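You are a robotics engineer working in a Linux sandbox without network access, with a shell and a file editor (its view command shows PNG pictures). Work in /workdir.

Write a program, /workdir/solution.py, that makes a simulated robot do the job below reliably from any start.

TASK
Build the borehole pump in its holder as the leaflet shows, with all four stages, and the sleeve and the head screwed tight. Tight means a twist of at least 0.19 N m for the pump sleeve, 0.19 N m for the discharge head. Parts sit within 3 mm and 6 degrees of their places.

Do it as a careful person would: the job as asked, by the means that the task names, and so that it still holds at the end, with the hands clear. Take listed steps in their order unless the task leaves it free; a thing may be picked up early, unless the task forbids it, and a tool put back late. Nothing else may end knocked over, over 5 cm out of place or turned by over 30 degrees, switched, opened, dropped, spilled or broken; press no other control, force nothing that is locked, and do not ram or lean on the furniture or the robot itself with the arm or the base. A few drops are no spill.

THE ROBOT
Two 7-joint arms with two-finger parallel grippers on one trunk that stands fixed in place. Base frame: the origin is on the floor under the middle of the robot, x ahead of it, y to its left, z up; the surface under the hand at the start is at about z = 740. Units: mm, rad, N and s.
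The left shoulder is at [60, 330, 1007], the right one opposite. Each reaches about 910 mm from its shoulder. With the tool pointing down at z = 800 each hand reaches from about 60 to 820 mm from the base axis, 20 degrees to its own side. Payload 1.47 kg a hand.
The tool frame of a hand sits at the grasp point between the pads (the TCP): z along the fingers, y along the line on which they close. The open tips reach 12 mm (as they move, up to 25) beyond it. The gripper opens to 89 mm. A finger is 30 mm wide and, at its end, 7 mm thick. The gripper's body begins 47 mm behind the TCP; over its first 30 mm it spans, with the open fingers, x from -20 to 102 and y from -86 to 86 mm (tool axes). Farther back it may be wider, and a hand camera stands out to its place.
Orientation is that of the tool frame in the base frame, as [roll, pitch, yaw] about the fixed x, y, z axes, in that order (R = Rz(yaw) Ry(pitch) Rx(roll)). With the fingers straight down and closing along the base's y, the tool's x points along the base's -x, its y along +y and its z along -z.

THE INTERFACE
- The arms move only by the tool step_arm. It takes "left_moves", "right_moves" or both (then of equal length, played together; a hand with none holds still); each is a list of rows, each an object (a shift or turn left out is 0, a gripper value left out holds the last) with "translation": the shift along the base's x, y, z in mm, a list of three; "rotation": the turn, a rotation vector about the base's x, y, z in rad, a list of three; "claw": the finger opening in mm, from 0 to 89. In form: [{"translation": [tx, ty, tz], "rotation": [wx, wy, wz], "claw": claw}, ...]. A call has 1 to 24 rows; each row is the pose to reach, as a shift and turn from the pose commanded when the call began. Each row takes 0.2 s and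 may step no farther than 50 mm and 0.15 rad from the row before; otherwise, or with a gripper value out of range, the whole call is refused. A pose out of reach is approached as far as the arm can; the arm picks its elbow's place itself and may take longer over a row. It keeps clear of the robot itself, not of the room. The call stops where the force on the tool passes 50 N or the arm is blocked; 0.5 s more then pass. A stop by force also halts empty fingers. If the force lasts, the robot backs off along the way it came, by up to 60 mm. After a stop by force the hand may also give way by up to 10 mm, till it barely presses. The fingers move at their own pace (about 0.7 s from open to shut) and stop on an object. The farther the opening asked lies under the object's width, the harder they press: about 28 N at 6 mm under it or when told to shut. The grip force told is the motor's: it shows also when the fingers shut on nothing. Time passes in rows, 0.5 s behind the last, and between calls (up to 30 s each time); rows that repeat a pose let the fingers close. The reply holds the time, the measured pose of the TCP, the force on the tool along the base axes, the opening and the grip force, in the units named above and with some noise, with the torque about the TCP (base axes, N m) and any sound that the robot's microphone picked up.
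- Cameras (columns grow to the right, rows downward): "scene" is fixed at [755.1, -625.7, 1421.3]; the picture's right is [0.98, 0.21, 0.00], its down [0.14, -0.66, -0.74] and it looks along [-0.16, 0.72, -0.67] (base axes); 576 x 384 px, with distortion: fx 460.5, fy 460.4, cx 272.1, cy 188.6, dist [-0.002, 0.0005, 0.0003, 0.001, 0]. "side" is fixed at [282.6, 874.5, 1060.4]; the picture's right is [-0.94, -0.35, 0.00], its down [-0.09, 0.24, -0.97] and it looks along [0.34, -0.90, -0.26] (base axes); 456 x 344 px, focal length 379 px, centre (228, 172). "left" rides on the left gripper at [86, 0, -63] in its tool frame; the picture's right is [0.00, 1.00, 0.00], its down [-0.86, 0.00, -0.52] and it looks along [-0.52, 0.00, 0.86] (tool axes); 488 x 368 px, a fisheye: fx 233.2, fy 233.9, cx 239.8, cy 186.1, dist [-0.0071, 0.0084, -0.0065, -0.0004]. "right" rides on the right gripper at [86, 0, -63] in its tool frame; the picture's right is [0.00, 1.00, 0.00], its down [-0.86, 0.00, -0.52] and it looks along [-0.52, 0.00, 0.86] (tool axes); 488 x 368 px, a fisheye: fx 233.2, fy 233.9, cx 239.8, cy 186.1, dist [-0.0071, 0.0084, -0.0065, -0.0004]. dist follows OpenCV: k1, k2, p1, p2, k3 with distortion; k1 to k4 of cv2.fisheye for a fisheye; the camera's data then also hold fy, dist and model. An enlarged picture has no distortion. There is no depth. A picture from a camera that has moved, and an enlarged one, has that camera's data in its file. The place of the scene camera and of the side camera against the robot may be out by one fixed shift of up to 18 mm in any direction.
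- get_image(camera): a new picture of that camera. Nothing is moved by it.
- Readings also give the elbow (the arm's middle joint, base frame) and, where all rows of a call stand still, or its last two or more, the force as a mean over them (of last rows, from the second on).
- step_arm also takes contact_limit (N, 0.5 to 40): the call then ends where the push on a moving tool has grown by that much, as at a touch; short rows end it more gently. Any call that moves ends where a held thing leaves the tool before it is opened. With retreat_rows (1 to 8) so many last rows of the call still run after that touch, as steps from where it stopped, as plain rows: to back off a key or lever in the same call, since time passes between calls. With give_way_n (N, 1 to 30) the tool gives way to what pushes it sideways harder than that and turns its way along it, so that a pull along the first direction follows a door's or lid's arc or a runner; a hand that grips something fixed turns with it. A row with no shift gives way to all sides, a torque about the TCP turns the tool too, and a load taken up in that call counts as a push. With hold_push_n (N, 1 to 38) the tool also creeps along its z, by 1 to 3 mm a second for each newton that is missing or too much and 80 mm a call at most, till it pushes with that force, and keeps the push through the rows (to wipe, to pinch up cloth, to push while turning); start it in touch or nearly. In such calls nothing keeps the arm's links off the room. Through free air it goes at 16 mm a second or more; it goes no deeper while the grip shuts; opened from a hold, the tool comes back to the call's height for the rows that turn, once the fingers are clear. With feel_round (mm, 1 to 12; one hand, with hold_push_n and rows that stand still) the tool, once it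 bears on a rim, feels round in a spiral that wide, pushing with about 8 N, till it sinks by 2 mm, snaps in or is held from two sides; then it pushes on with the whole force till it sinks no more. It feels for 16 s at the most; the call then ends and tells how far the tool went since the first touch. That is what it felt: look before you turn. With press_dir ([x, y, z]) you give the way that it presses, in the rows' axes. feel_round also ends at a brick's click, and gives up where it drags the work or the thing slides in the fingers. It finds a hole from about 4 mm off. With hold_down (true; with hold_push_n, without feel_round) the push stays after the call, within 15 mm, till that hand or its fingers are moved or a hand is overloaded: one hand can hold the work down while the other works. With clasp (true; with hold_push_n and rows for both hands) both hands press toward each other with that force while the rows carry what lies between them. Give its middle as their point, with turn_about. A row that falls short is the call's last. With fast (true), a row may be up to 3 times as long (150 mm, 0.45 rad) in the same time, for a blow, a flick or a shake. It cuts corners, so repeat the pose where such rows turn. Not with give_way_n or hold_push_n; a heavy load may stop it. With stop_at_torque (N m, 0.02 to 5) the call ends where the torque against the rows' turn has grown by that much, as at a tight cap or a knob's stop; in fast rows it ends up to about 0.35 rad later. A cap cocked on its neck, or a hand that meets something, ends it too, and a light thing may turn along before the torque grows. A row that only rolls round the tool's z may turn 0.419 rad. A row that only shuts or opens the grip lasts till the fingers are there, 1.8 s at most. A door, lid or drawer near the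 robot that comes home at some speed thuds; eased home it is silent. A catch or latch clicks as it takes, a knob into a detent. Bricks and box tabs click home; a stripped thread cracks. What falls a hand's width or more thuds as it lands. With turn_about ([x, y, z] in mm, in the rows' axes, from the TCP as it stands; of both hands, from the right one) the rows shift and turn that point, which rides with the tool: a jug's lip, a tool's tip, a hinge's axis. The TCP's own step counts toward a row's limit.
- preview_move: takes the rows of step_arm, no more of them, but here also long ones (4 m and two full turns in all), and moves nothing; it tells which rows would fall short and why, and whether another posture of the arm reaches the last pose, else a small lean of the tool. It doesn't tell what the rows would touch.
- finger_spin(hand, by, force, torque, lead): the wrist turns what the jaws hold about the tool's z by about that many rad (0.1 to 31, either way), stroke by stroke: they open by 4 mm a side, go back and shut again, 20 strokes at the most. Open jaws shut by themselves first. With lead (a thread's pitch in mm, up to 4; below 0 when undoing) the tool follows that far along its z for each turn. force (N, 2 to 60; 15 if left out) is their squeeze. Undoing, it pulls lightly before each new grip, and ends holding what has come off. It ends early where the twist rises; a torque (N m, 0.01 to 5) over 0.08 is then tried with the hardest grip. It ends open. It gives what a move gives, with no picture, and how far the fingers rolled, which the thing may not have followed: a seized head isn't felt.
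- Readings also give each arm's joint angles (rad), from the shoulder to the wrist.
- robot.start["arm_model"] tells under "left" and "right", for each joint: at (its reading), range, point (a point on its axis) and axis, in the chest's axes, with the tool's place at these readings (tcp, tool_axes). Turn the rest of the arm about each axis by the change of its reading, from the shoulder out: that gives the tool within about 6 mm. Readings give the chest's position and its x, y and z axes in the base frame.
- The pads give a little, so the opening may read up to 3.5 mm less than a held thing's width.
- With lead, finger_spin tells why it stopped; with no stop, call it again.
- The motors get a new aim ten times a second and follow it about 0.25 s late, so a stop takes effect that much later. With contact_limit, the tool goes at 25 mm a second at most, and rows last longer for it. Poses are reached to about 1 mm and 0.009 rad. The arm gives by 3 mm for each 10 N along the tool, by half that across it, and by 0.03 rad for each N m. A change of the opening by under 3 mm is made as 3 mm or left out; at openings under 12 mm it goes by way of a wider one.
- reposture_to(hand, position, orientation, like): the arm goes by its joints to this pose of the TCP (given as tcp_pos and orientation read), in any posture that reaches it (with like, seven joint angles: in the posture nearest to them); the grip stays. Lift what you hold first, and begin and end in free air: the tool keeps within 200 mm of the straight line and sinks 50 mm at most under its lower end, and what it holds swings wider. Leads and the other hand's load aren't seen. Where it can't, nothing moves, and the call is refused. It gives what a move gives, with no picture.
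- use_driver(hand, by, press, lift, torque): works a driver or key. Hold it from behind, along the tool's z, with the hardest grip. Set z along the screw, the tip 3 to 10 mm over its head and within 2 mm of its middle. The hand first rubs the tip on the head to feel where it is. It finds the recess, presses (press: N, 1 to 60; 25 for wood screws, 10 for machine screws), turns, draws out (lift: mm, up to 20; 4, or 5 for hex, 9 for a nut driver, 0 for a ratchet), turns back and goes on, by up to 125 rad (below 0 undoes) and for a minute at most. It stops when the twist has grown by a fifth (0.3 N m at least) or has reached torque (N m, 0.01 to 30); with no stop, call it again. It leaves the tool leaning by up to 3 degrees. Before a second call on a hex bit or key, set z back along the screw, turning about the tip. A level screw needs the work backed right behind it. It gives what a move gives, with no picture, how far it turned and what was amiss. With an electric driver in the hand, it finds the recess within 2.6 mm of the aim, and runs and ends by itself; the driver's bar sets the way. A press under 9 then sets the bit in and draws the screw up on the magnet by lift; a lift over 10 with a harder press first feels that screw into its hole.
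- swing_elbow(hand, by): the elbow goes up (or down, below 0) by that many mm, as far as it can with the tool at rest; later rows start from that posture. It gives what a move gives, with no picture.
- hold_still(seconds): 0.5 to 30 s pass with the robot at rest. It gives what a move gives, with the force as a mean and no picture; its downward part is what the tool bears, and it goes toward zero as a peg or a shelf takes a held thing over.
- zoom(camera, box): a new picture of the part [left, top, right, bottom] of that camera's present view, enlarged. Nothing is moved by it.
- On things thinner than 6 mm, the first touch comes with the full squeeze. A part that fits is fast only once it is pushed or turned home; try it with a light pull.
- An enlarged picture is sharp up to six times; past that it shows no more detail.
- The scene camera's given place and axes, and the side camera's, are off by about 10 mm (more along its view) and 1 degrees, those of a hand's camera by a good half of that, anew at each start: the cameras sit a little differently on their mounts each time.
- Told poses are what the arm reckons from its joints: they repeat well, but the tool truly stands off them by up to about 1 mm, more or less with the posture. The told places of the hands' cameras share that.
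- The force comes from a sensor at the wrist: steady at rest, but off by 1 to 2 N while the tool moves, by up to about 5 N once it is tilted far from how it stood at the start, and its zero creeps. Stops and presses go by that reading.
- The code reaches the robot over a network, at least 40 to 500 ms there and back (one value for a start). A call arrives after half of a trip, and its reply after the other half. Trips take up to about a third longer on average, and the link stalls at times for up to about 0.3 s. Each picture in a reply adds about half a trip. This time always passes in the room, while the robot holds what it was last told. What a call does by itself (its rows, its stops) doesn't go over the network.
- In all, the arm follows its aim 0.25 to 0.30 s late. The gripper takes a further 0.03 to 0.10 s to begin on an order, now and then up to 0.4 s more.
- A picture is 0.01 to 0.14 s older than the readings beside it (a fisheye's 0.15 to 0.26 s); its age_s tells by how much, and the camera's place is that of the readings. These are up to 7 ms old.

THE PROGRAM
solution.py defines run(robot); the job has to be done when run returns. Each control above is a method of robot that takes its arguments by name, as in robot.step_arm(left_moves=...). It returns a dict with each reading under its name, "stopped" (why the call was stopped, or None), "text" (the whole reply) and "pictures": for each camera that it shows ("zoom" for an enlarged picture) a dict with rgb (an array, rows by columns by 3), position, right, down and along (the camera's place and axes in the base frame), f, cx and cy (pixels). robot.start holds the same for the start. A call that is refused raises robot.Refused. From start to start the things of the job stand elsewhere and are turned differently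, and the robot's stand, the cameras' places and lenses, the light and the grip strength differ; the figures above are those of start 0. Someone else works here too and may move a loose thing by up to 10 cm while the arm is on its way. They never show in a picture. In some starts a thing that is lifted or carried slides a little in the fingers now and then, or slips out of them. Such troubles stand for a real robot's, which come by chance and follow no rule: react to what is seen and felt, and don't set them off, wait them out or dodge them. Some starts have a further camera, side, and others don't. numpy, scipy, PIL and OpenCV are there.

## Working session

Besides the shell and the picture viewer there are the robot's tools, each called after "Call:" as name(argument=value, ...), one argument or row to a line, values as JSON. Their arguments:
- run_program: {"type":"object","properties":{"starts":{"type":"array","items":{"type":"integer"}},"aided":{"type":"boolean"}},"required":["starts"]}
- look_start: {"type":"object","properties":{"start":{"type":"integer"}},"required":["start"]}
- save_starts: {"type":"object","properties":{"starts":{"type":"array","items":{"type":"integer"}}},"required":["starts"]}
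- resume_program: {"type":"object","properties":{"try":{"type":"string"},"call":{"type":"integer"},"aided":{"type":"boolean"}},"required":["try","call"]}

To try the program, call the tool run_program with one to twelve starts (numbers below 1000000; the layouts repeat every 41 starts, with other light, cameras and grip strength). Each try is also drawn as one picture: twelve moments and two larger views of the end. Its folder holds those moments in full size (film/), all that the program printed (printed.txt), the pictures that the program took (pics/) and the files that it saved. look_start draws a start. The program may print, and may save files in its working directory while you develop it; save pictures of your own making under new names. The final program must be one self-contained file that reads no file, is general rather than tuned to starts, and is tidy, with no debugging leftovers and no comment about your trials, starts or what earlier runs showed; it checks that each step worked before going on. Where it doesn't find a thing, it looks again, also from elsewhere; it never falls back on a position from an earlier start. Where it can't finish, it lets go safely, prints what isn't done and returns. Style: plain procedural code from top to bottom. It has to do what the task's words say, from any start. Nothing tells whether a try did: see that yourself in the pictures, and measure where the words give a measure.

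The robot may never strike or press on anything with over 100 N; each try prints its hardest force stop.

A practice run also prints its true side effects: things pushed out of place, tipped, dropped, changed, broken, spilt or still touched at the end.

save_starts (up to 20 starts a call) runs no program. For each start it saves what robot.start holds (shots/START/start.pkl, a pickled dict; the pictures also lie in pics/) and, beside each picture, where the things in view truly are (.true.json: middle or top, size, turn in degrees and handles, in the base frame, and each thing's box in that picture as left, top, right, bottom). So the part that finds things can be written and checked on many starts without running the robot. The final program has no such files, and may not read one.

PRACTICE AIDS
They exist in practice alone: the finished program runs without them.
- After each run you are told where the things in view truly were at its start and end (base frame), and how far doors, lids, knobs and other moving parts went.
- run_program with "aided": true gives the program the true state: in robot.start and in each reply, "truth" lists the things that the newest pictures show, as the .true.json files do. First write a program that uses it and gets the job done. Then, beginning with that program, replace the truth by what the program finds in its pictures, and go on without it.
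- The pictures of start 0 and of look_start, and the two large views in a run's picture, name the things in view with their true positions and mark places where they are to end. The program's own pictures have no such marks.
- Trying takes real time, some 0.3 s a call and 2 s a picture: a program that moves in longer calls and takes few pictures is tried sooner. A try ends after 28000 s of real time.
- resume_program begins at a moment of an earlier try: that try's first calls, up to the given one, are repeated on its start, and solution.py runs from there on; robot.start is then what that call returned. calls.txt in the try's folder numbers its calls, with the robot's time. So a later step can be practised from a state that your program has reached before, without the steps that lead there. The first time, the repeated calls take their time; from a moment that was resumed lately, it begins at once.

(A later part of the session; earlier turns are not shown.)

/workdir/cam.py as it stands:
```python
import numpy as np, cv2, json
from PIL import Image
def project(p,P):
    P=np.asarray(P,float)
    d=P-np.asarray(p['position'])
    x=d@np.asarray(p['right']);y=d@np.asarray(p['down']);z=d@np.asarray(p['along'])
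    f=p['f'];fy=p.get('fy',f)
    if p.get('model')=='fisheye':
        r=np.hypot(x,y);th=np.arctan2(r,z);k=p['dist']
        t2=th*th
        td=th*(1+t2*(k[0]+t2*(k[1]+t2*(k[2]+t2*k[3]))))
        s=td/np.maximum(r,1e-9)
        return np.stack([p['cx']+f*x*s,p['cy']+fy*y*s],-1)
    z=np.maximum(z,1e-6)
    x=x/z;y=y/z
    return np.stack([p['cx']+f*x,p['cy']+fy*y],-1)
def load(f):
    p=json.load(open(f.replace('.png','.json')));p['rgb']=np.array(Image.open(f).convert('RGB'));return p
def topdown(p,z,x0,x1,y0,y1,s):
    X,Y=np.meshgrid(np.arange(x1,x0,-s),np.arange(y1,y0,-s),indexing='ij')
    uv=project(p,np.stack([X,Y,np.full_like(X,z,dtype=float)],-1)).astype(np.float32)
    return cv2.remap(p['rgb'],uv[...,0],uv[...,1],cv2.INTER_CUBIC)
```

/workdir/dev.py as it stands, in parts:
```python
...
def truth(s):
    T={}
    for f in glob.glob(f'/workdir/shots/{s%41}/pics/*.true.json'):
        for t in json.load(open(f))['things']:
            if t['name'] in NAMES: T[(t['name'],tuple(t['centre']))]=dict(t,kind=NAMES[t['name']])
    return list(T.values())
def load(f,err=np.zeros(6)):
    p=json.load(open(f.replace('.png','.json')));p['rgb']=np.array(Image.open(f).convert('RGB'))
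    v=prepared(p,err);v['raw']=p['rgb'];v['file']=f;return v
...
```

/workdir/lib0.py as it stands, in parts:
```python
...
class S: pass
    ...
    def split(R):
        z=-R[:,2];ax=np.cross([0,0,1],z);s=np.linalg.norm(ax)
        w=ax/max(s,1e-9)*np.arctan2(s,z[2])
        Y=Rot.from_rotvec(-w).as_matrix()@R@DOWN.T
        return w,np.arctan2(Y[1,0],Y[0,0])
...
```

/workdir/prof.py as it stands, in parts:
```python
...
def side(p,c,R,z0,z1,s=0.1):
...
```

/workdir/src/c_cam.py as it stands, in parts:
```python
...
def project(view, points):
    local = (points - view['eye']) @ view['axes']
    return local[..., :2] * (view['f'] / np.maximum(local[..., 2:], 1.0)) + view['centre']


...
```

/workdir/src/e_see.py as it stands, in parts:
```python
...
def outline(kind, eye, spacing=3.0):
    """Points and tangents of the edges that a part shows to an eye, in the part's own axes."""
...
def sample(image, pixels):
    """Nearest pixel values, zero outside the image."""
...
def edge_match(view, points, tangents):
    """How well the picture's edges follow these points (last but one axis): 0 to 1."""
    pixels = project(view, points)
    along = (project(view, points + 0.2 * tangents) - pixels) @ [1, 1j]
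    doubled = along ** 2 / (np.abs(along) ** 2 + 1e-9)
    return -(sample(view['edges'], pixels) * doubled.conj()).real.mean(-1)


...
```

View /workdir/tmp/a.png

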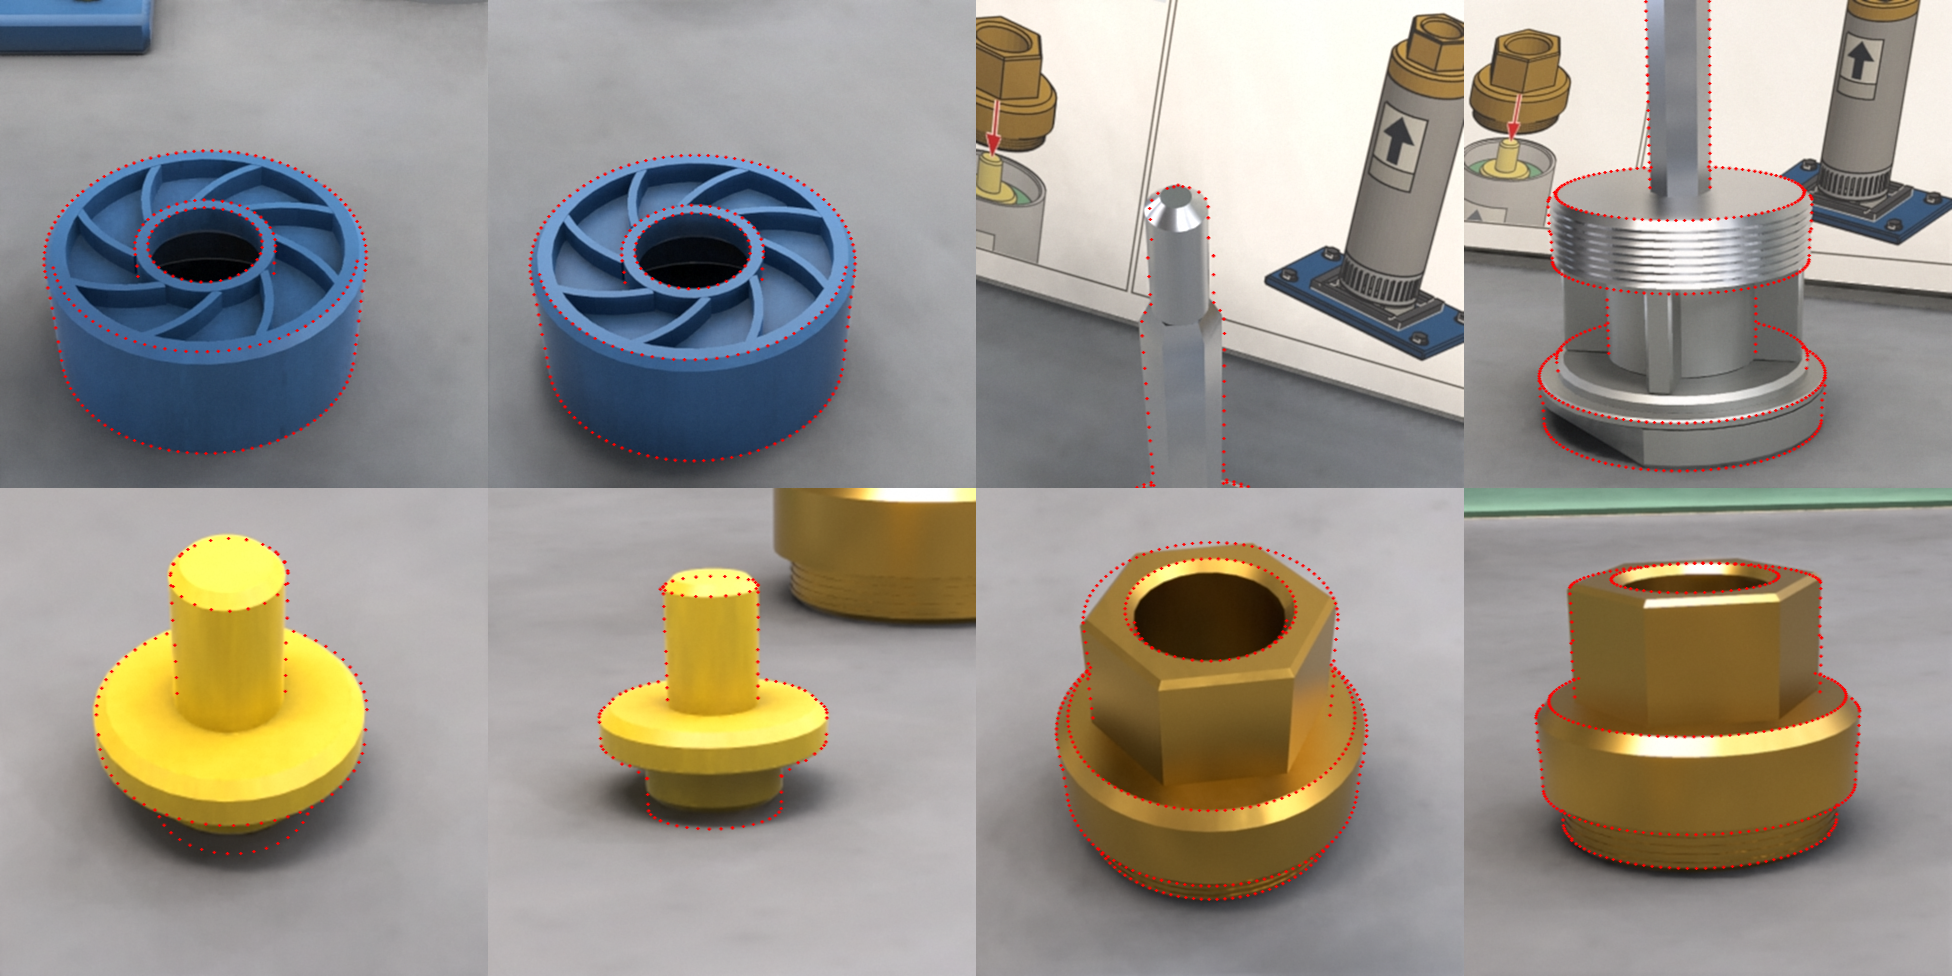

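```bash
cd /workdir && cat > src/d_shape.py <<'EOF'
# Sections of the parts: (radius, height) corners, counter-clockwise. A third entry marks a corner
# that shows as an edge from every side.
SECTION = {
    'body': [(0, 0), (29, 0), (29, 9.8, 1), (25.3, 10), (25.3, 13), (15, 13), (15, 32.5), (25.3, 32.5),
             (25.3, 44.5), (23.8, 46, 1), (5.5, 46), (5.5, 123), (4, 126), (4, 144), (2, 146), (0, 146)],
    'screen': [(26.2, 0), (28.9, 0), (28.9, 24, 1), (26.2, 24, 1)],
    'impeller': [(5.6, 0), (19.9, 0), (19.9, 9, 1), (11.8, 9.8, 1), (11.8, 2), (8.5, 2), (8.5, 18.3),
                 (7.8, 19), (5.6, 19, 1)],
    'diffuser': [(9, 0), (25.3, 0), (25.3, 19), (24.3, 20), (22.3, 20), (22.3, 15), (11, 15), (11, 20),
                 (9, 20, 1)],
    'spider': [(7.3, 0), (24.8, 0), (25.3, 0.5), (25.3, 15), (24.3, 16), (21, 16), (21, 4), (11.5, 4),
               (11.5, 16), (8.3, 16), (7.3, 15)],
    'bush': [(4.3, 0), (6, 0), (7, 1), (7, 16), (8.9, 16), (8.9, 23.2), (8.1, 24, 1), (4.3, 24, 1)],
    'seat': [(9.6, 0), (24.8, 0), (25.3, 0.5), (25.3, 17), (24.4, 18), (14.5, 18.2, 1), (12.5, 18.2, 1),
             (9.6, 15.3)],
    'poppet': [(0, 0), (7.5, 0), (9, 1.5), (9, 7.5), (15, 7.5), (15, 11), (13, 12.3), (6, 12.3), (6, 27),
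               (5, 28), (0, 28)],
    'sleeve': [(26.2, 0), (28.9, 0), (28.9, 136, 1), (26.2, 136, 1)],
    'head': [(12.9, 0), (24, 0), (25.5, 1.5), (25.5, 8.2), (28.9, 8.2), (28.9, 21.5), (26.5, 24, 1),
             (21.3, 24), (21.3, 43), (20.5, 44), (14.3, 44, 1), (12.9, 42.6, 1)],
}
EOF
cat > t1.py <<'EOF'
from dev import *
from collections import defaultdict
D=defaultdict(list)
g=np.arange(-14,14.1,1.);G=np.stack(np.meshgrid(g,g,[0]),-1).reshape(-1,3)
for d in sorted(glob.glob('runs/02[45]_start*')):
    s=int(d.split('start')[1]);T=truth(s);V=[load(f) for f in sorted(glob.glob(d+'/pics/*zoom.png'))]
    for i,v in enumerate(V):
        white=np.median(np.array([w['rgb'][::4,::4] for w in V[i//4*4:i//4*4+4]]).reshape(-1,3),0)
        for t in T:
            k=t['kind']
            if k=='sleeve':continue
            p=np.array([*t['centre'][:2],740.]);uv=project(v,p)
            if uv.min()<30 or uv.max()>430:continue
            P,Tn=outline(k,v['eye']-p);sc=edge_match(v,P+p+G[:,None],Tn);P=P+p+G[sc.argmax()]
            px=project(v,P[P[:,2]<790]);c=px.mean(0)
            inner=np.median(sample(v['rgb'],c+(px-c)*np.array([.85,.65])[:,None,None]).reshape(-1,3),0)
            hull=cv2.convexHull(np.float32(px))[:,0]
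            out=np.median(sample(v['rgb'],c+(hull-c)*1.4),0)
            l=np.log((inner+5)/(white+5))
            D[k].append([sc.max(),l[0]-l[1],l[2]-l[1],np.log(inner.sum()/out.sum()),l.mean(),np.linalg.norm(G[sc.argmax()])])
for k,a in D.items():
    a=np.array(a);print(k,len(a),'edge,R/G,B/G,lum local,lum global,err');print(np.percentile(a,[0,10,50,90,100],axis=0).T.round(2).tolist())
EOF
python3 t1.py
```

```text
impeller 63 edge,R/G,B/G,lum local,lum global,err
[[0.76, 0.78, 0.83, 0.94, 0.97], [-0.01, 0.01, 0.03, 0.05, 0.06], [-0.13, -0.12, -0.11, -0.08, -0.06], [0.29, 0.37, 0.42, 0.47, 0.49], [0.21, 0.29, 0.39, 0.47, 0.53], [1.0, 2.83, 5.1, 10.14, 13.42]]
diffuser 60 edge,R/G,B/G,lum local,lum global,err
[[0.72, 0.76, 0.8, 0.84, 0.89], [-0.4, -0.36, -0.28, -0.2, -0.14], [0.19, 0.21, 0.27, 0.32, 0.33], [-0.49, -0.4, -0.28, -0.16, -0.1], [-0.54, -0.47, -0.36, -0.18, -0.09], [0.0, 2.0, 4.47, 10.8, 12.08]]
screen 15 edge,R/G,B/G,lum local,lum global,err
[[0.64, 0.67, 0.77, 0.94, 0.95], [-0.0, 0.0, 0.02, 0.03, 0.03], [-0.05, -0.03, -0.02, -0.0, -0.0], [-0.41, -0.39, -0.35, -0.31, -0.27], [-0.52, -0.46, -0.39, -0.33, -0.16], [1.0, 1.49, 4.0, 9.69, 12.53]]
spider 14 edge,R/G,B/G,lum local,lum global,err
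[[0.68, 0.71, 0.76, 0.79, 0.79], [0.02, 0.03, 0.03, 0.04, 0.04], [-0.06, -0.04, -0.02, -0.0, 0.01], [-1.35, -1.22, -1.02, -0.93, -0.7], [-1.21, -1.18, -1.03, -0.93, -0.74], [1.41, 2.0, 5.85, 9.68, 11.4]]
bush 12 edge,R/G,B/G,lum local,lum global,err
[[0.77, 0.78, 0.81, 0.92, 0.94], [-0.0, 0.01, 0.15, 0.22, 0.24], [-0.69, -0.66, -0.59, -0.31, -0.05], [-0.51, -0.49, 0.18, 0.55, 0.63], [-0.56, -0.46, 0.05, 0.33, 0.36], [2.0, 2.3, 4.79, 12.09, 13.0]]
seat 15 edge,R/G,B/G,lum local,lum global,err
[[0.83, 0.83, 0.86, 0.89, 0.9], [-0.55, -0.53, -0.42, -0.31, -0.27], [-0.45, -0.42, -0.35, -0.27, -0.26], [-0.69, -0.61, -0.47, -0.4, -0.4], [-0.73, -0.67, -0.49, -0.43, -0.37], [1.41, 1.74, 4.12, 7.99, 9.9]]
body 17 edge,R/G,B/G,lum local,lum global,err
[[0.34, 0.54, 0.71, 0.8, 0.85], [-0.03, -0.01, 0.02, 0.03, 0.03], [-0.06, -0.05, -0.03, -0.02, 0.0], [-0.25, -0.15, 0.06, 0.41, 0.79], [-0.33, -0.29, 0.02, 0.3, 0.67], [2.83, 3.84, 6.71, 8.99, 10.05]]
poppet 12 edge,R/G,B/G,lum local,lum global,err
[[0.81, 0.84, 0.87, 0.93, 0.95], [0.11, 0.15, 0.16, 0.17, 0.17], [-1.15, -1.12, -0.97, -0.83, -0.77], [0.13, 0.18, 0.22, 0.26, 0.27], [-0.04, -0.04, 0.04, 0.12, 0.21], [1.41, 3.02, 3.8, 8.41, 12.08]]
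head 14 edge,R/G,B/G,lum local,lum global,err
[[0.73, 0.77, 0.85, 0.88, 0.9], [0.22, 0.23, 0.26, 0.3, 0.3], [-0.88, -0.78, -0.73, -0.64, -0.58], [-0.56, -0.54, -0.39, 0.03, 0.11], [-0.71, -0.68, -0.56, -0.13, -0.04], [0.0, 1.89, 4.47, 7.47, 10.2]]
```

```bash
cd /workdir; ls; ls runs | tail -30; cat src/a_head.py src/b_arm.py
```

```text
cal0.py
cam.py
dev.py
e.py
last.sh
lib0.py
mont.py
pics
prof.py
runs
shots
solution.py
src
start0
stats.py
t1.py
tmp
004_start0
005_start0
006_start0
007_start0
008_start0
009_start0
010_start0
011_start0
012_start0
013_start0
014_start0
015_start0
016_start0
017_start0
018_start0
019_start0
020_start0
021_start0
022_start0
024_start1
024_start2
025_start12
025_start15
025_start16
025_start20
025_start27
025_start31
"""Builds the borehole pump in its holder, in the order of the leaflet. Units: mm, rad, N."""
from types import SimpleNamespace

import cv2
import numpy as np
from scipy.optimize import least_squares
from scipy.spatial.transform import Rotation

HANDS = ('left', 'right')
SIDE = {'left': 1, 'right': -1}
TABLE = 740.0
TRAVEL = TABLE + 270
UP = np.array([0.0, 0.0, 1.0])
DOWN = np.diag([-1.0, 1.0, -1.0])
CAMERA_PLACE = np.array([86.0, 0.0, -63.0])
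CAMERA_AXES = np.array([[0, 1, 0], [-0.855, 0, -0.5186], [-0.5186, 0, 0.855]]).T

S = SimpleNamespace()


class Trouble(Exception):
    """A step went wrong; the text tells how."""


# ---------------------------------------------------------------- arms

def call(name, **args):
    reply = getattr(S.robot, name)(**args)
    if 'left_tcp_pos' in reply:
        S.now = reply
    return reply


def pose(hand):
    return (np.array(S.now[hand + '_tcp_pos']),
            Rotation.from_euler('xyz', S.now[hand + '_orientation']).as_matrix())


def turn(vector):
    return Rotation.from_rotvec(vector).as_matrix()


def heading(yaw):
    return np.array([np.cos(yaw), np.sin(yaw), 0.0])


def aim(yaw, tilt=0.0, roll=0.0):
    """Tool axes. The camera looks toward yaw; a tilt lifts the camera, a roll lifts one finger."""
    return turn([0, 0, yaw]) @ turn([roll, 0, 0]) @ turn([0, tilt, 0]) @ DOWN


def shoulder(hand):
    return S.chest + S.arms[hand]['point'][0]


def bearing(hand, place):
    way = np.asarray(place)[:2] - shoulder(hand)[:2]
    return np.arctan2(way[1], way[0])


def chain(hand, joints):
    """Tool poses, joint axes and points on them for rows of joint angles."""
    arm = S.arms[hand]
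    rot, shift = np.tile(np.eye(3), (len(joints), 1, 1)), np.tile(S.chest, (len(joints), 1))
    axes, points = [], []
    for k in range(7):
        axes.append(rot @ arm['axis'][k])
        points.append(rot @ arm['point'][k] + shift)
        step = turn(axes[k] * (joints[:, k, None] - arm['at'][k]))
        rot = step @ rot
        shift = np.einsum('nij,nj->ni', step, shift - points[k]) + points[k]
    return (rot @ arm['tcp'] + shift, rot @ np.transpose(arm['tool_axes']),
            np.stack(axes, 1), np.stack(points, 1))


def posture(hand, places, rots):
    """Elbow-up joint angles for tool poses, and how strained each is (infinite: out of reach)."""
    places, rots = np.reshape(places, (-1, 3)), np.reshape(rots, (-1, 3, 3))
    wrist = places - 247 * rots[:, :, 2] - shoulder(hand)
    toward = np.arctan2(wrist[:, 1], wrist[:, 0])
    joints = np.tile([0, 0.3, 0, 1.5, 0, 1.2, 0], (len(places), 1))
    joints[:, 0] = -SIDE[hand] * toward
    yaw = np.arctan2(-rots[:, 0, 1], rots[:, 1, 1])
    joints[:, 6] = SIDE[hand] * ((yaw - toward) % (2 * np.pi) - np.pi)
    free = [0, 1, 3, 4, 5, 6]
    for _ in range(25):
        tcp, rot, axes, points = chain(hand, joints)
        miss = np.hstack([(places - tcp) / 300,
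                          Rotation.from_matrix(rots @ rot.transpose(0, 2, 1)).as_rotvec()])
        jac = np.concatenate([np.cross(axes, tcp[:, None] - points) / 300, axes], 2)[:, free]
        step = np.linalg.solve(jac @ jac.transpose(0, 2, 1) + 0.002 * np.eye(6),
                               jac @ miss[..., None])[..., 0]
        joints[:, free] += step / np.maximum(1, np.abs(step).max(1, keepdims=True) / 0.4)
    low, high = np.transpose(S.arms[hand]['range'])
    room = np.minimum(joints - low, high - joints).min(1)
    strain = (np.maximum(0, 0.95 - joints[:, 3]) * 4 + np.maximum(0, 0.5 - joints[:, 5]) * 2
              + np.maximum(0, np.abs(joints[:, 6]) - 1.8) + np.maximum(0, np.abs(joints[:, 4]) - 1))
    reached = (np.linalg.norm(miss, axis=1) < 0.005) & (room > 0.3) & (joints[:, 3] > 0.55)
    return joints, np.where(reached, strain, np.inf)


def line(hand, place, rot=None, claw=None, touch=None):
    """Moves the tool straight to a pose. Returns True if a touch ended the move."""
    for _ in range(3):
        here, now = pose(hand)
        shift = np.asarray(place) - here
        spin = Rotation.from_matrix((now if rot is None else rot) @ now.T).as_rotvec()
        count = int(max(np.linalg.norm(shift) / 40, np.linalg.norm(spin) / 0.12)) + 1
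        rows = [{'translation': (shift * i / count).tolist(), 'rotation': (spin * i / count).tolist()}
                for i in range(1, min(count, 23) + 1)]
        if claw is not None:
            rows = [dict(row, claw=float(claw)) for row in rows]
        limit = {'contact_limit': touch} if touch else {}
        if call('step_arm', **{hand + '_moves': rows + rows[-1:]}, **limit)['stopped']:
            return True
        if count <= 23:
            break
    return False


def arrived(hand, place, within=3.0):
    return np.linalg.norm(pose(hand)[0] - place) < within


def fingers(hand, opening):
    call('step_arm', **{hand + '_moves': [{'claw': float(np.clip(opening, 0, 89))}] * 2})
    return S.now[hand + '_grip_width']


def over(hand, place, rot, height):
    """The point at travel height over a place, drawn in to where the arm has room."""
    way = np.append(np.asarray(place)[:2] - shoulder(hand)[:2], 0)
    far = np.linalg.norm(way)
    most = 620 + 150 * rot[:, 2] @ way / far
    point = shoulder(hand) + way * min(1, most / far)
    point[2] = max(height, place[2])
    return point


def travel(hand, place, rot, claw=None, height=TRAVEL):
    """Takes the tool up, across and down to a pose in free air."""
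    here, now = pose(hand)
    if here[2] < height - 5:
        line(hand, over(hand, here, now, height))
    top = over(hand, place, rot, height)
    try:
        call('reposture_to', hand=hand, position=top.tolist(),
             orientation=Rotation.from_matrix(rot).as_euler('xyz').tolist(),
             like=posture(hand, top, rot)[0][0].tolist())
    except S.robot.Refused:
        line(hand, top, rot)
    if claw is not None or not arrived(hand, place):
        line(hand, place, rot, claw)
    if not arrived(hand, place, 5):
        raise Trouble(f'the {hand} hand does not reach its aim')


def park(hand):
    place = shoulder(hand) + [280, 130 * SIDE[hand], 30]
    if not arrived(hand, place, 10):
        travel(hand, place, aim(np.pi))
```

```bash
cd /workdir; cat src/c_cam.py src/d_shape.py src/e_see.py src/m_survey.py dev.py cal0.py
```

```text
# ---------------------------------------------------------------- pictures

def corrected(view, error):
    """The view with its camera shifted and turned by a mounting error."""
    return dict(view, eye=view['told_eye'] + view['told_axes'] @ error[:3],
                axes=view['told_axes'] @ turn(error[3:6]))


def project(view, points):
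    local = (points - view['eye']) @ view['axes']
    return local[..., :2] * (view['f'] / np.maximum(local[..., 2:], 1.0)) + view['centre']


def look(hand, target, radius):
    """An enlarged picture of a ball round the target from the hand's camera."""
    tcp, rot = pose(hand)
    lens = S.robot.start['pictures'][hand]
    camera = corrected({'told_eye': tcp + rot @ CAMERA_PLACE, 'told_axes': rot @ CAMERA_AXES},
                       S.mount[hand])
    local = (target - camera['eye']) @ camera['axes']
    off = max(np.hypot(*local[:2]), 1e-6)
    middle = local[:2] / off * np.arctan2(off, local[2]) * lens['f'] + [lens['cx'], lens['cy']]
    half = lens['f'] * np.arctan(radius / np.linalg.norm(local))
    middle = np.clip(middle, half, np.array(lens['rgb'].shape[1::-1]) - half)
    box = [int(v) for v in (*(middle - half), *(middle + half))]
    return prepared(call('zoom', camera=hand, box=box)['pictures']['zoom'], S.mount[hand])


def prepared(picture, error):
    """A view: the camera, the smoothed picture and its field of edges (angles doubled)."""
    rgb = cv2.GaussianBlur(np.asarray(picture['rgb'], np.float32), (0, 0), 0.9)
    level = np.log(rgb + 25)
    slope = (cv2.Sobel(level, -1, 1, 0) + 1j * cv2.Sobel(level, -1, 0, 1)) / 8
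    edges = (slope ** 2).sum(2) / ((np.abs(slope) ** 2).sum(2) + 0.03 ** 2)
    u, _, vt = np.linalg.svd(np.transpose([picture['right'], picture['down'], picture['along']]))
    return corrected({'told_eye': np.array(picture['position']), 'told_axes': u @ vt,
                      'f': picture['f'], 'centre': np.array([picture['cx'], picture['cy']]),
                      'rgb': rgb, 'edges': edges}, error)


def viewpoint(target, rot, slant, distance):
    """Where the tool stands for its camera to see the target, slant away from the tool's axis."""
    return target - rot @ (CAMERA_PLACE + distance * np.array([-np.sin(slant), 0, np.cos(slant)]))


# Sections of the parts: (radius, height) corners, counter-clockwise. A third entry marks a corner
# that shows as an edge from every side.
SECTION = {
    'body': [(0, 0), (29, 0), (29, 9.8, 1), (25.3, 10), (25.3, 13), (15, 13), (15, 32.5), (25.3, 32.5),
             (25.3, 44.5), (23.8, 46, 1), (5.5, 46), (5.5, 123), (4, 126), (4, 144), (2, 146), (0, 146)],
    'screen': [(26.2, 0), (28.9, 0), (28.9, 24, 1), (26.2, 24, 1)],
    'impeller': [(5.6, 0), (19.9, 0), (19.9, 9, 1), (11.8, 9.8, 1), (11.8, 2), (8.5, 2), (8.5, 18.3),
                 (7.8, 19), (5.6, 19, 1)],
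    'diffuser': [(9, 0), (25.3, 0), (25.3, 19), (24.3, 20), (22.3, 20), (22.3, 15), (11, 15), (11, 20),
                 (9, 20, 1)],
    'spider': [(7.3, 0), (24.8, 0), (25.3, 0.5), (25.3, 15), (24.3, 16), (21, 16), (21, 4), (11.5, 4),
               (11.5, 16), (8.3, 16), (7.3, 15)],
    'bush': [(4.3, 0), (6, 0), (7, 1), (7, 16), (8.9, 16), (8.9, 23.2), (8.1, 24, 1), (4.3, 24, 1)],
    'seat': [(9.6, 0), (24.8, 0), (25.3, 0.5), (25.3, 17), (24.4, 18), (14.5, 18.2, 1), (12.5, 18.2, 1),
             (9.6, 15.3)],
    'poppet': [(0, 0), (7.5, 0), (9, 1.5), (9, 7.5), (15, 7.5), (15, 11), (13, 12.3), (6, 12.3), (6, 27),
               (5, 28), (0, 28)],
    'sleeve': [(26.2, 0), (28.9, 0), (28.9, 136, 1), (26.2, 136, 1)],
    'head': [(12.9, 0), (24, 0), (25.5, 1.5), (25.5, 8.2), (28.9, 8.2), (28.9, 21.5), (26.5, 24, 1),
             (21.3, 24), (21.3, 43), (20.5, 44), (14.3, 44, 1), (12.9, 42.6, 1)],
}
# ---------------------------------------------------------------- outlines

def corners(kind):
    return np.array([corner[:2] for corner in SECTION[kind]], float)


def outline(kind, eye, spacing=3.0):
    """Points and tangents of the edges that a part shows to an eye, in the part's own axes."""
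    section = corners(kind)
    sides = np.roll(section, -1, 0) - section
    normals = sides[:, ::-1] * [1, -1]
    far, toward = np.hypot(*eye[:2]), np.arctan2(eye[1], eye[0])
    rows = []
    for i, (r, z) in enumerate(section):
        angles = np.linspace(-np.pi, np.pi, int(2 * np.pi * r / spacing), endpoint=False)
        facing = [n[0] * (far * np.cos(angles) - r) + n[1] * (eye[2] - z) > 0
                  for n in (normals[i - 1], normals[i])]
        convex = normals[i - 1] @ sides[i] < 0
        shown = facing[0] | facing[1] if len(SECTION[kind][i]) > 2 else (facing[0] != facing[1]) & convex
        rows += [(r, z, a, 0, 0, 1) for a in angles[shown]]
        if normals[i, 0] > 0:
            grazing = (r - normals[i, 1] / normals[i, 0] * (eye[2] - z)) / max(far, 1e-6)
            length = np.linalg.norm(sides[i])
            count = int(length * far / np.linalg.norm(eye) / spacing + 0.5) * (abs(grazing) < 1)
            rows += [(*(section[i] + sides[i] * (k + 0.5) / count), sign * np.arccos(grazing),
                      *(sides[i] / length), 0) for k in range(count) for sign in (1, -1)]
    r, z, angle, outward, upward, round_ = np.transpose(rows)
    cos, sin = np.cos(angle + toward), np.sin(angle + toward)
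    points = np.stack([r * cos, r * sin, z], 1)
    tangents = np.stack([outward * cos - round_ * sin, outward * sin + round_ * cos, upward], 1)
    solid = cv2.fillPoly(np.zeros((640, 160), np.uint8), [np.int32(section * 4)], 1)
    solid = cv2.erode(solid, np.ones((3, 3), np.uint8))
    rays = (eye - points) / np.linalg.norm(eye - points, axis=1, keepdims=True)
    probes = points[:, None] + rays[:, None] * np.geomspace(1.5, 140, 60)[:, None]
    hidden = sample(solid, np.stack([np.hypot(probes[..., 0], probes[..., 1]), probes[..., 2]], -1) * 4)
    return points[~hidden.any(1)], tangents[~hidden.any(1)]


def sample(image, pixels):
    """Nearest pixel values, zero outside the image."""
    u, v = np.rint(pixels[..., 0]).astype(int), np.rint(pixels[..., 1]).astype(int)
    inside = (u >= 0) & (u < image.shape[1]) & (v >= 0) & (v < image.shape[0])
    values = image[v * inside, u * inside]
    values[~inside] = 0
    return values


def edge_match(view, points, tangents):
    """How well the picture's edges follow these points (last but one axis): 0 to 1."""
    pixels = project(view, points)
    along = (project(view, points + 0.2 * tangents) - pixels) @ [1, 1j]
    doubled = along ** 2 / (np.abs(along) ** 2 + 1e-9)
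    return -(sample(view['edges'], pixels) * doubled.conj()).real.mean(-1)


def edge_pixels(view, points, tangents, reach):
    """The picture's nearest strong edge across each point: pixels, normals and weights."""
    pixels = project(view, points)
    along = project(view, points + 0.2 * tangents) - pixels
    along /= np.linalg.norm(along, axis=1, keepdims=True) + 1e-9
    across = along[:, ::-1] * [1, -1]
    scale = view['f'] / np.median((points - view['eye']) @ view['axes'][:, 2])
    reach = max(reach * scale, 1.0)
    steps = np.arange(-np.ceil(2 * reach) - 1, np.ceil(2 * reach) + 1.1, 0.5)
    strips = [np.float32(pixels[:, None] + steps[:, None] * across[:, None] + side * along[:, None])
              for side in (-1.5, 0, 1.5)]
    colour = np.mean([cv2.remap(view['rgb'], strip, None, cv2.INTER_LINEAR,
                                borderMode=cv2.BORDER_REPLICATE) for strip in strips], 0)
    slope = np.linalg.norm(colour[:, 2:] - colour[:, :-2], axis=2)
    before, at, after = slope[:, :-2], slope[:, 1:-1], slope[:, 2:]
    rank = np.sqrt(at) * (at >= before) * (at >= after) * np.exp(-0.5 * (steps[2:-2] / reach) ** 2)
    best = (np.arange(len(points)), rank.argmax(1))
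    bend = np.minimum(before[best] - 2 * at[best] + after[best], -1e-6)
    offset = steps[2:-2][best[1]] + np.clip(0.25 * (before[best] - after[best]) / bend, -0.5, 0.5)
    inside = sample(np.ones(view['rgb'].shape[:2]), pixels)
    weight = np.minimum(at[best] / (0.06 * colour.mean((1, 2)) + 1), 1) * inside * (rank.max(1) > 0)
    return pixels + offset[:, None] * across, across, weight / scale


def refine(sights, start, steps, reaches=(1.5, 0.8, 0.5)):
    """Fits numbers to edges. sights(numbers) gives a (view, points, tangents) for each picture."""
    numbers, steps = np.array(start, float), np.array(steps, float)
    for reach in reaches:
        found = [edge_pixels(*sight, reach) for sight in sights(numbers)]

        def misses(change):
            return np.concatenate(
                [((project(view, points) - pixels) * across).sum(1) * weight
                 for (view, points, _), (pixels, across, weight) in zip(sights(numbers + change * steps), found)]
                + [0.05 * change])
        numbers = numbers + steps * least_squares(misses, np.zeros(len(steps)), loss='cauchy',
                                                  f_scale=reach / 2).x
    return numbers


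def run(robot):
    import json
    S.robot, S.now, S.arms = robot, robot.start, robot.start['arm_model']
    S.chest = np.array(robot.start['chest position'])
    S.mount = {hand: np.zeros(6) for hand in HANDS}
    for hand in HANDS: park(hand)
    T={}
    for hand,ys in (('left',(440,190)),('right',(-320,-60))):
        for y,cols in zip(ys,((0,1),(1,0))):
            for c in cols:
                target=np.array([(460,735)[c],y,TABLE])
                R=aim(np.pi,(0,0.52)[c]);p=viewpoint(target,R,(0.28,0.28)[c],390)
                travel(hand,p,R);look(hand,target,215)
                for t in S.now.get('truth',[]): T[t['name']+str(t['centre'])]=t
        park(hand)
    json.dump(list(T.values()),open('truth.json','w'))
import json,glob,pickle,sys,numpy as np,cv2
from PIL import Image
np.set_printoptions(precision=2,suppress=True,linewidth=170)
import os
exec(''.join(open(f).read() for f in sorted(glob.glob('/workdir/src/[a-l]_*.py'))))
NAMES={'inlet body':'body','inlet screen':'screen','stage impeller':'impeller','stage diffuser':'diffuser','bearing spider':'spider','flanged shaft bush':'bush','valve seat':'seat','valve poppet':'poppet','pump sleeve':'sleeve','discharge head':'head'}
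def truth(s):
    T={}
    for f in glob.glob(f'/workdir/shots/{s%41}/pics/*.true.json'):
        for t in json.load(open(f))['things']:
            if t['name'] in NAMES: T[(t['name'],tuple(t['centre']))]=dict(t,kind=NAMES[t['name']])
    return list(T.values())
def load(f,err=np.zeros(6)):
    p=json.load(open(f.replace('.png','.json')));p['rgb']=np.array(Image.open(f).convert('RGB'))
    v=prepared(p,err);v['raw']=p['rgb'];v['file']=f;return v
def draw(v,P,col=(255,0,0),k=1,im=None):
    if im is None: im=cv2.resize(v['raw'],None,fx=k,fy=k,interpolation=cv2.INTER_CUBIC)
    for u in (project(v,P)+0.5)*k-0.5: cv2.circle(im,(int(u[0]*16),int(u[1]*16)),16,col,-1,cv2.LINE_AA,4)
    return im
def sheet(ims,cols,out='/workdir/tmp/a.png'):
    h=max(i.shape[0] for i in ims);w=max(i.shape[1] for i in ims);M=np.zeros((h*((len(ims)+cols-1)//cols),w*cols,3),np.uint8)
    for k,i in enumerate(ims): M[k//cols*h:k//cols*h+i.shape[0],k%cols*w:k%cols*w+i.shape[1]]=i
    Image.fromarray(M).save(out)
def setup(s=0):
    d=pickle.load(open(f'/workdir/shots/{s}/start.pkl','rb'));S.arms=d['arm_model'];S.chest=np.array(d['chest position']);S.now=d
from cam import *
from scipy.optimize import least_squares
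from scipy.spatial.transform import Rotation as Rot
def corrected(p,c):
    A=np.array([p['right'],p['down'],p['along']]).T
    u,_,vt=np.linalg.svd(A);A=u@vt
    q=dict(p);q['position']=np.array(p['position'])+A@c[:3]
    B=A@Rot.from_rotvec(c[3:6]).as_matrix()
    q['right'],q['down'],q['along']=B.T
    return q
def feat(p):
    if 'F' not in p:
        I=cv2.GaussianBlur(p['rgb'].astype(np.float32),(0,0),0.8)
        p['F']=I[...,2]-I[...,0]
    return p['F']
def edges(p,uv,n,reach):
    F=feat(p);k=int(np.ceil(reach))+1
    s=np.arange(-k,k+0.01,0.5);t=n[:,::-1]*[1,-1]
    prof=0
    for a in (-2,0,2):
        q=(uv[:,None]+s[None,:,None]*n[:,None]+a*t[:,None]).astype(np.float32)
        prof=prof+cv2.remap(F,q[...,0],q[...,1],cv2.INTER_LINEAR,borderMode=cv2.BORDER_REPLICATE)/3
    g=np.maximum(prof[:,2:]-prof[:,:-2],0);s=s[1:-1]
    pk=(g[:,1:-1]>=g[:,:-2])&(g[:,1:-1]>=g[:,2:])
    sc=g[:,1:-1]*pk*np.exp(-0.5*(s[1:-1]/reach)**2)
    i=sc.argmax(1)+1;r=np.arange(len(i))
    a,b,c=g[r,i-1],g[r,i],g[r,i+1]
    off=s[i]+0.5*np.clip(0.5*(a-c)/np.minimum(a-2*b+c,-1e-6),-1,1)
    ok=(uv>3).all(1)&(uv<F.shape[0]-4).all(1)&(sc.max(1)>0)
    return off,b*ok
def holder_pts(dim,eye):
    P=[];N=[]
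    for j,(a,b,z) in enumerate([dim[:3],dim[3:6]]):
        for ax,sg in ((0,1),(0,-1),(1,1),(1,-1)):
            h=(a,b);u=np.linspace(-0.9,0.9,20)
            near=sg*eye[ax]>((42,66),(30,38))[j][ax]
            if near: continue
            Q=np.zeros((20,3));Q[:,ax]=sg*h[ax];Q[:,1-ax]=u*h[1-ax];Q[:,2]=dim[6] if near else z
            t=np.zeros((20,3));t[:,ax]=sg*(1 if j else -1)
            P.append(Q);N.append(t)
    return np.vstack(P),np.vstack(N)
def calib(V,x0,free,first=True):
    x=np.array(x0,float)
    def model(x,p,eye):
        P,N=holder_pts(x[10:17],eye);R=Rot.from_rotvec([0,0,x[9]]).as_matrix()
        q=corrected(p,x[:6]);W=P@R.T+x[6:9]
        return project(q,W),project(q,W+np.cross(N,[0,0,1])@R.T*0.5),project(q,W+N@R.T*0.5)
    for it,reach in enumerate((3,2,1.2,.8)):
        M=[]
        for p in V:
            eye=np.array(p['position'])-x[6:9];uv,u2,u3=model(x,p,eye)
            t=u2-uv;t/=np.linalg.norm(t,axis=1)[:,None];n=t[:,::-1]*[1,-1]
            n*=np.sign(((u3-uv)*n).sum(1))[:,None]
            sc=p['f']/np.linalg.norm(eye)
            if it==0 and first:
                G=cv2.GaussianBlur(feat(p),(0,0),2.5);gx=cv2.Sobel(G,-1,1,0)/8;gy=cv2.Sobel(G,-1,0,1)/8
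                g=np.arange(-40,41);D=np.stack(np.meshgrid(g,g),-1).reshape(-1,1,2)
                q=np.clip(np.round(uv+D).astype(int),0,487)
                sco=(gx[q[...,1],q[...,0]]*n[:,0]+gy[q[...,1],q[...,0]]*n[:,1]).mean(1)
                uv=uv+D[sco.argmax()]
            off,w=edges(p,uv,n,reach*sc)
            M.append((p,eye,uv+off[:,None]*n,n,np.minimum(w/5,1)/sc))
        def res(y,split=False):
            z=x.copy();z[free]=y
            r=[((model(z,p,e)[0]-q)*n).sum(1)*w for p,e,q,n,w in M]
            return r if split else np.concatenate(r)
        s=least_squares(res,x[free],loss='soft_l1',f_scale=reach/5,x_scale=np.array([1,1,1,.005,.005,.005,1,1,1,.01]+[1]*7)[free])
        x[free]=s.x
    print(np.array([np.median(abs(r)) for r in res(s.x,True)]))
    return x
if __name__=='__main__':
    np.set_printoptions(precision=4,suppress=True,linewidth=160)
    d='runs/009_start0/pics/'
    out={}
    for h,ns in (('left',(5,8,10,13,15,18,20,23)),('right',(92,94,96,99,101))):
        V=[load(d+f'{n:03d}_zoom.png') for n in ns]
        x=calib(V,[0,0,0,0,0,0,570.5,80.3,740,0,45,70,7.3,31.5,38.5,15.5,0],list(range(8))+[9])
        print(x)
        x=calib(V,x,list(range(8))+[9,10,11,13,14,15],False)
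        print(x);out[h]=x
    np.save('tmp/cal0.npy',np.array([out['left'],out['right']]))
```

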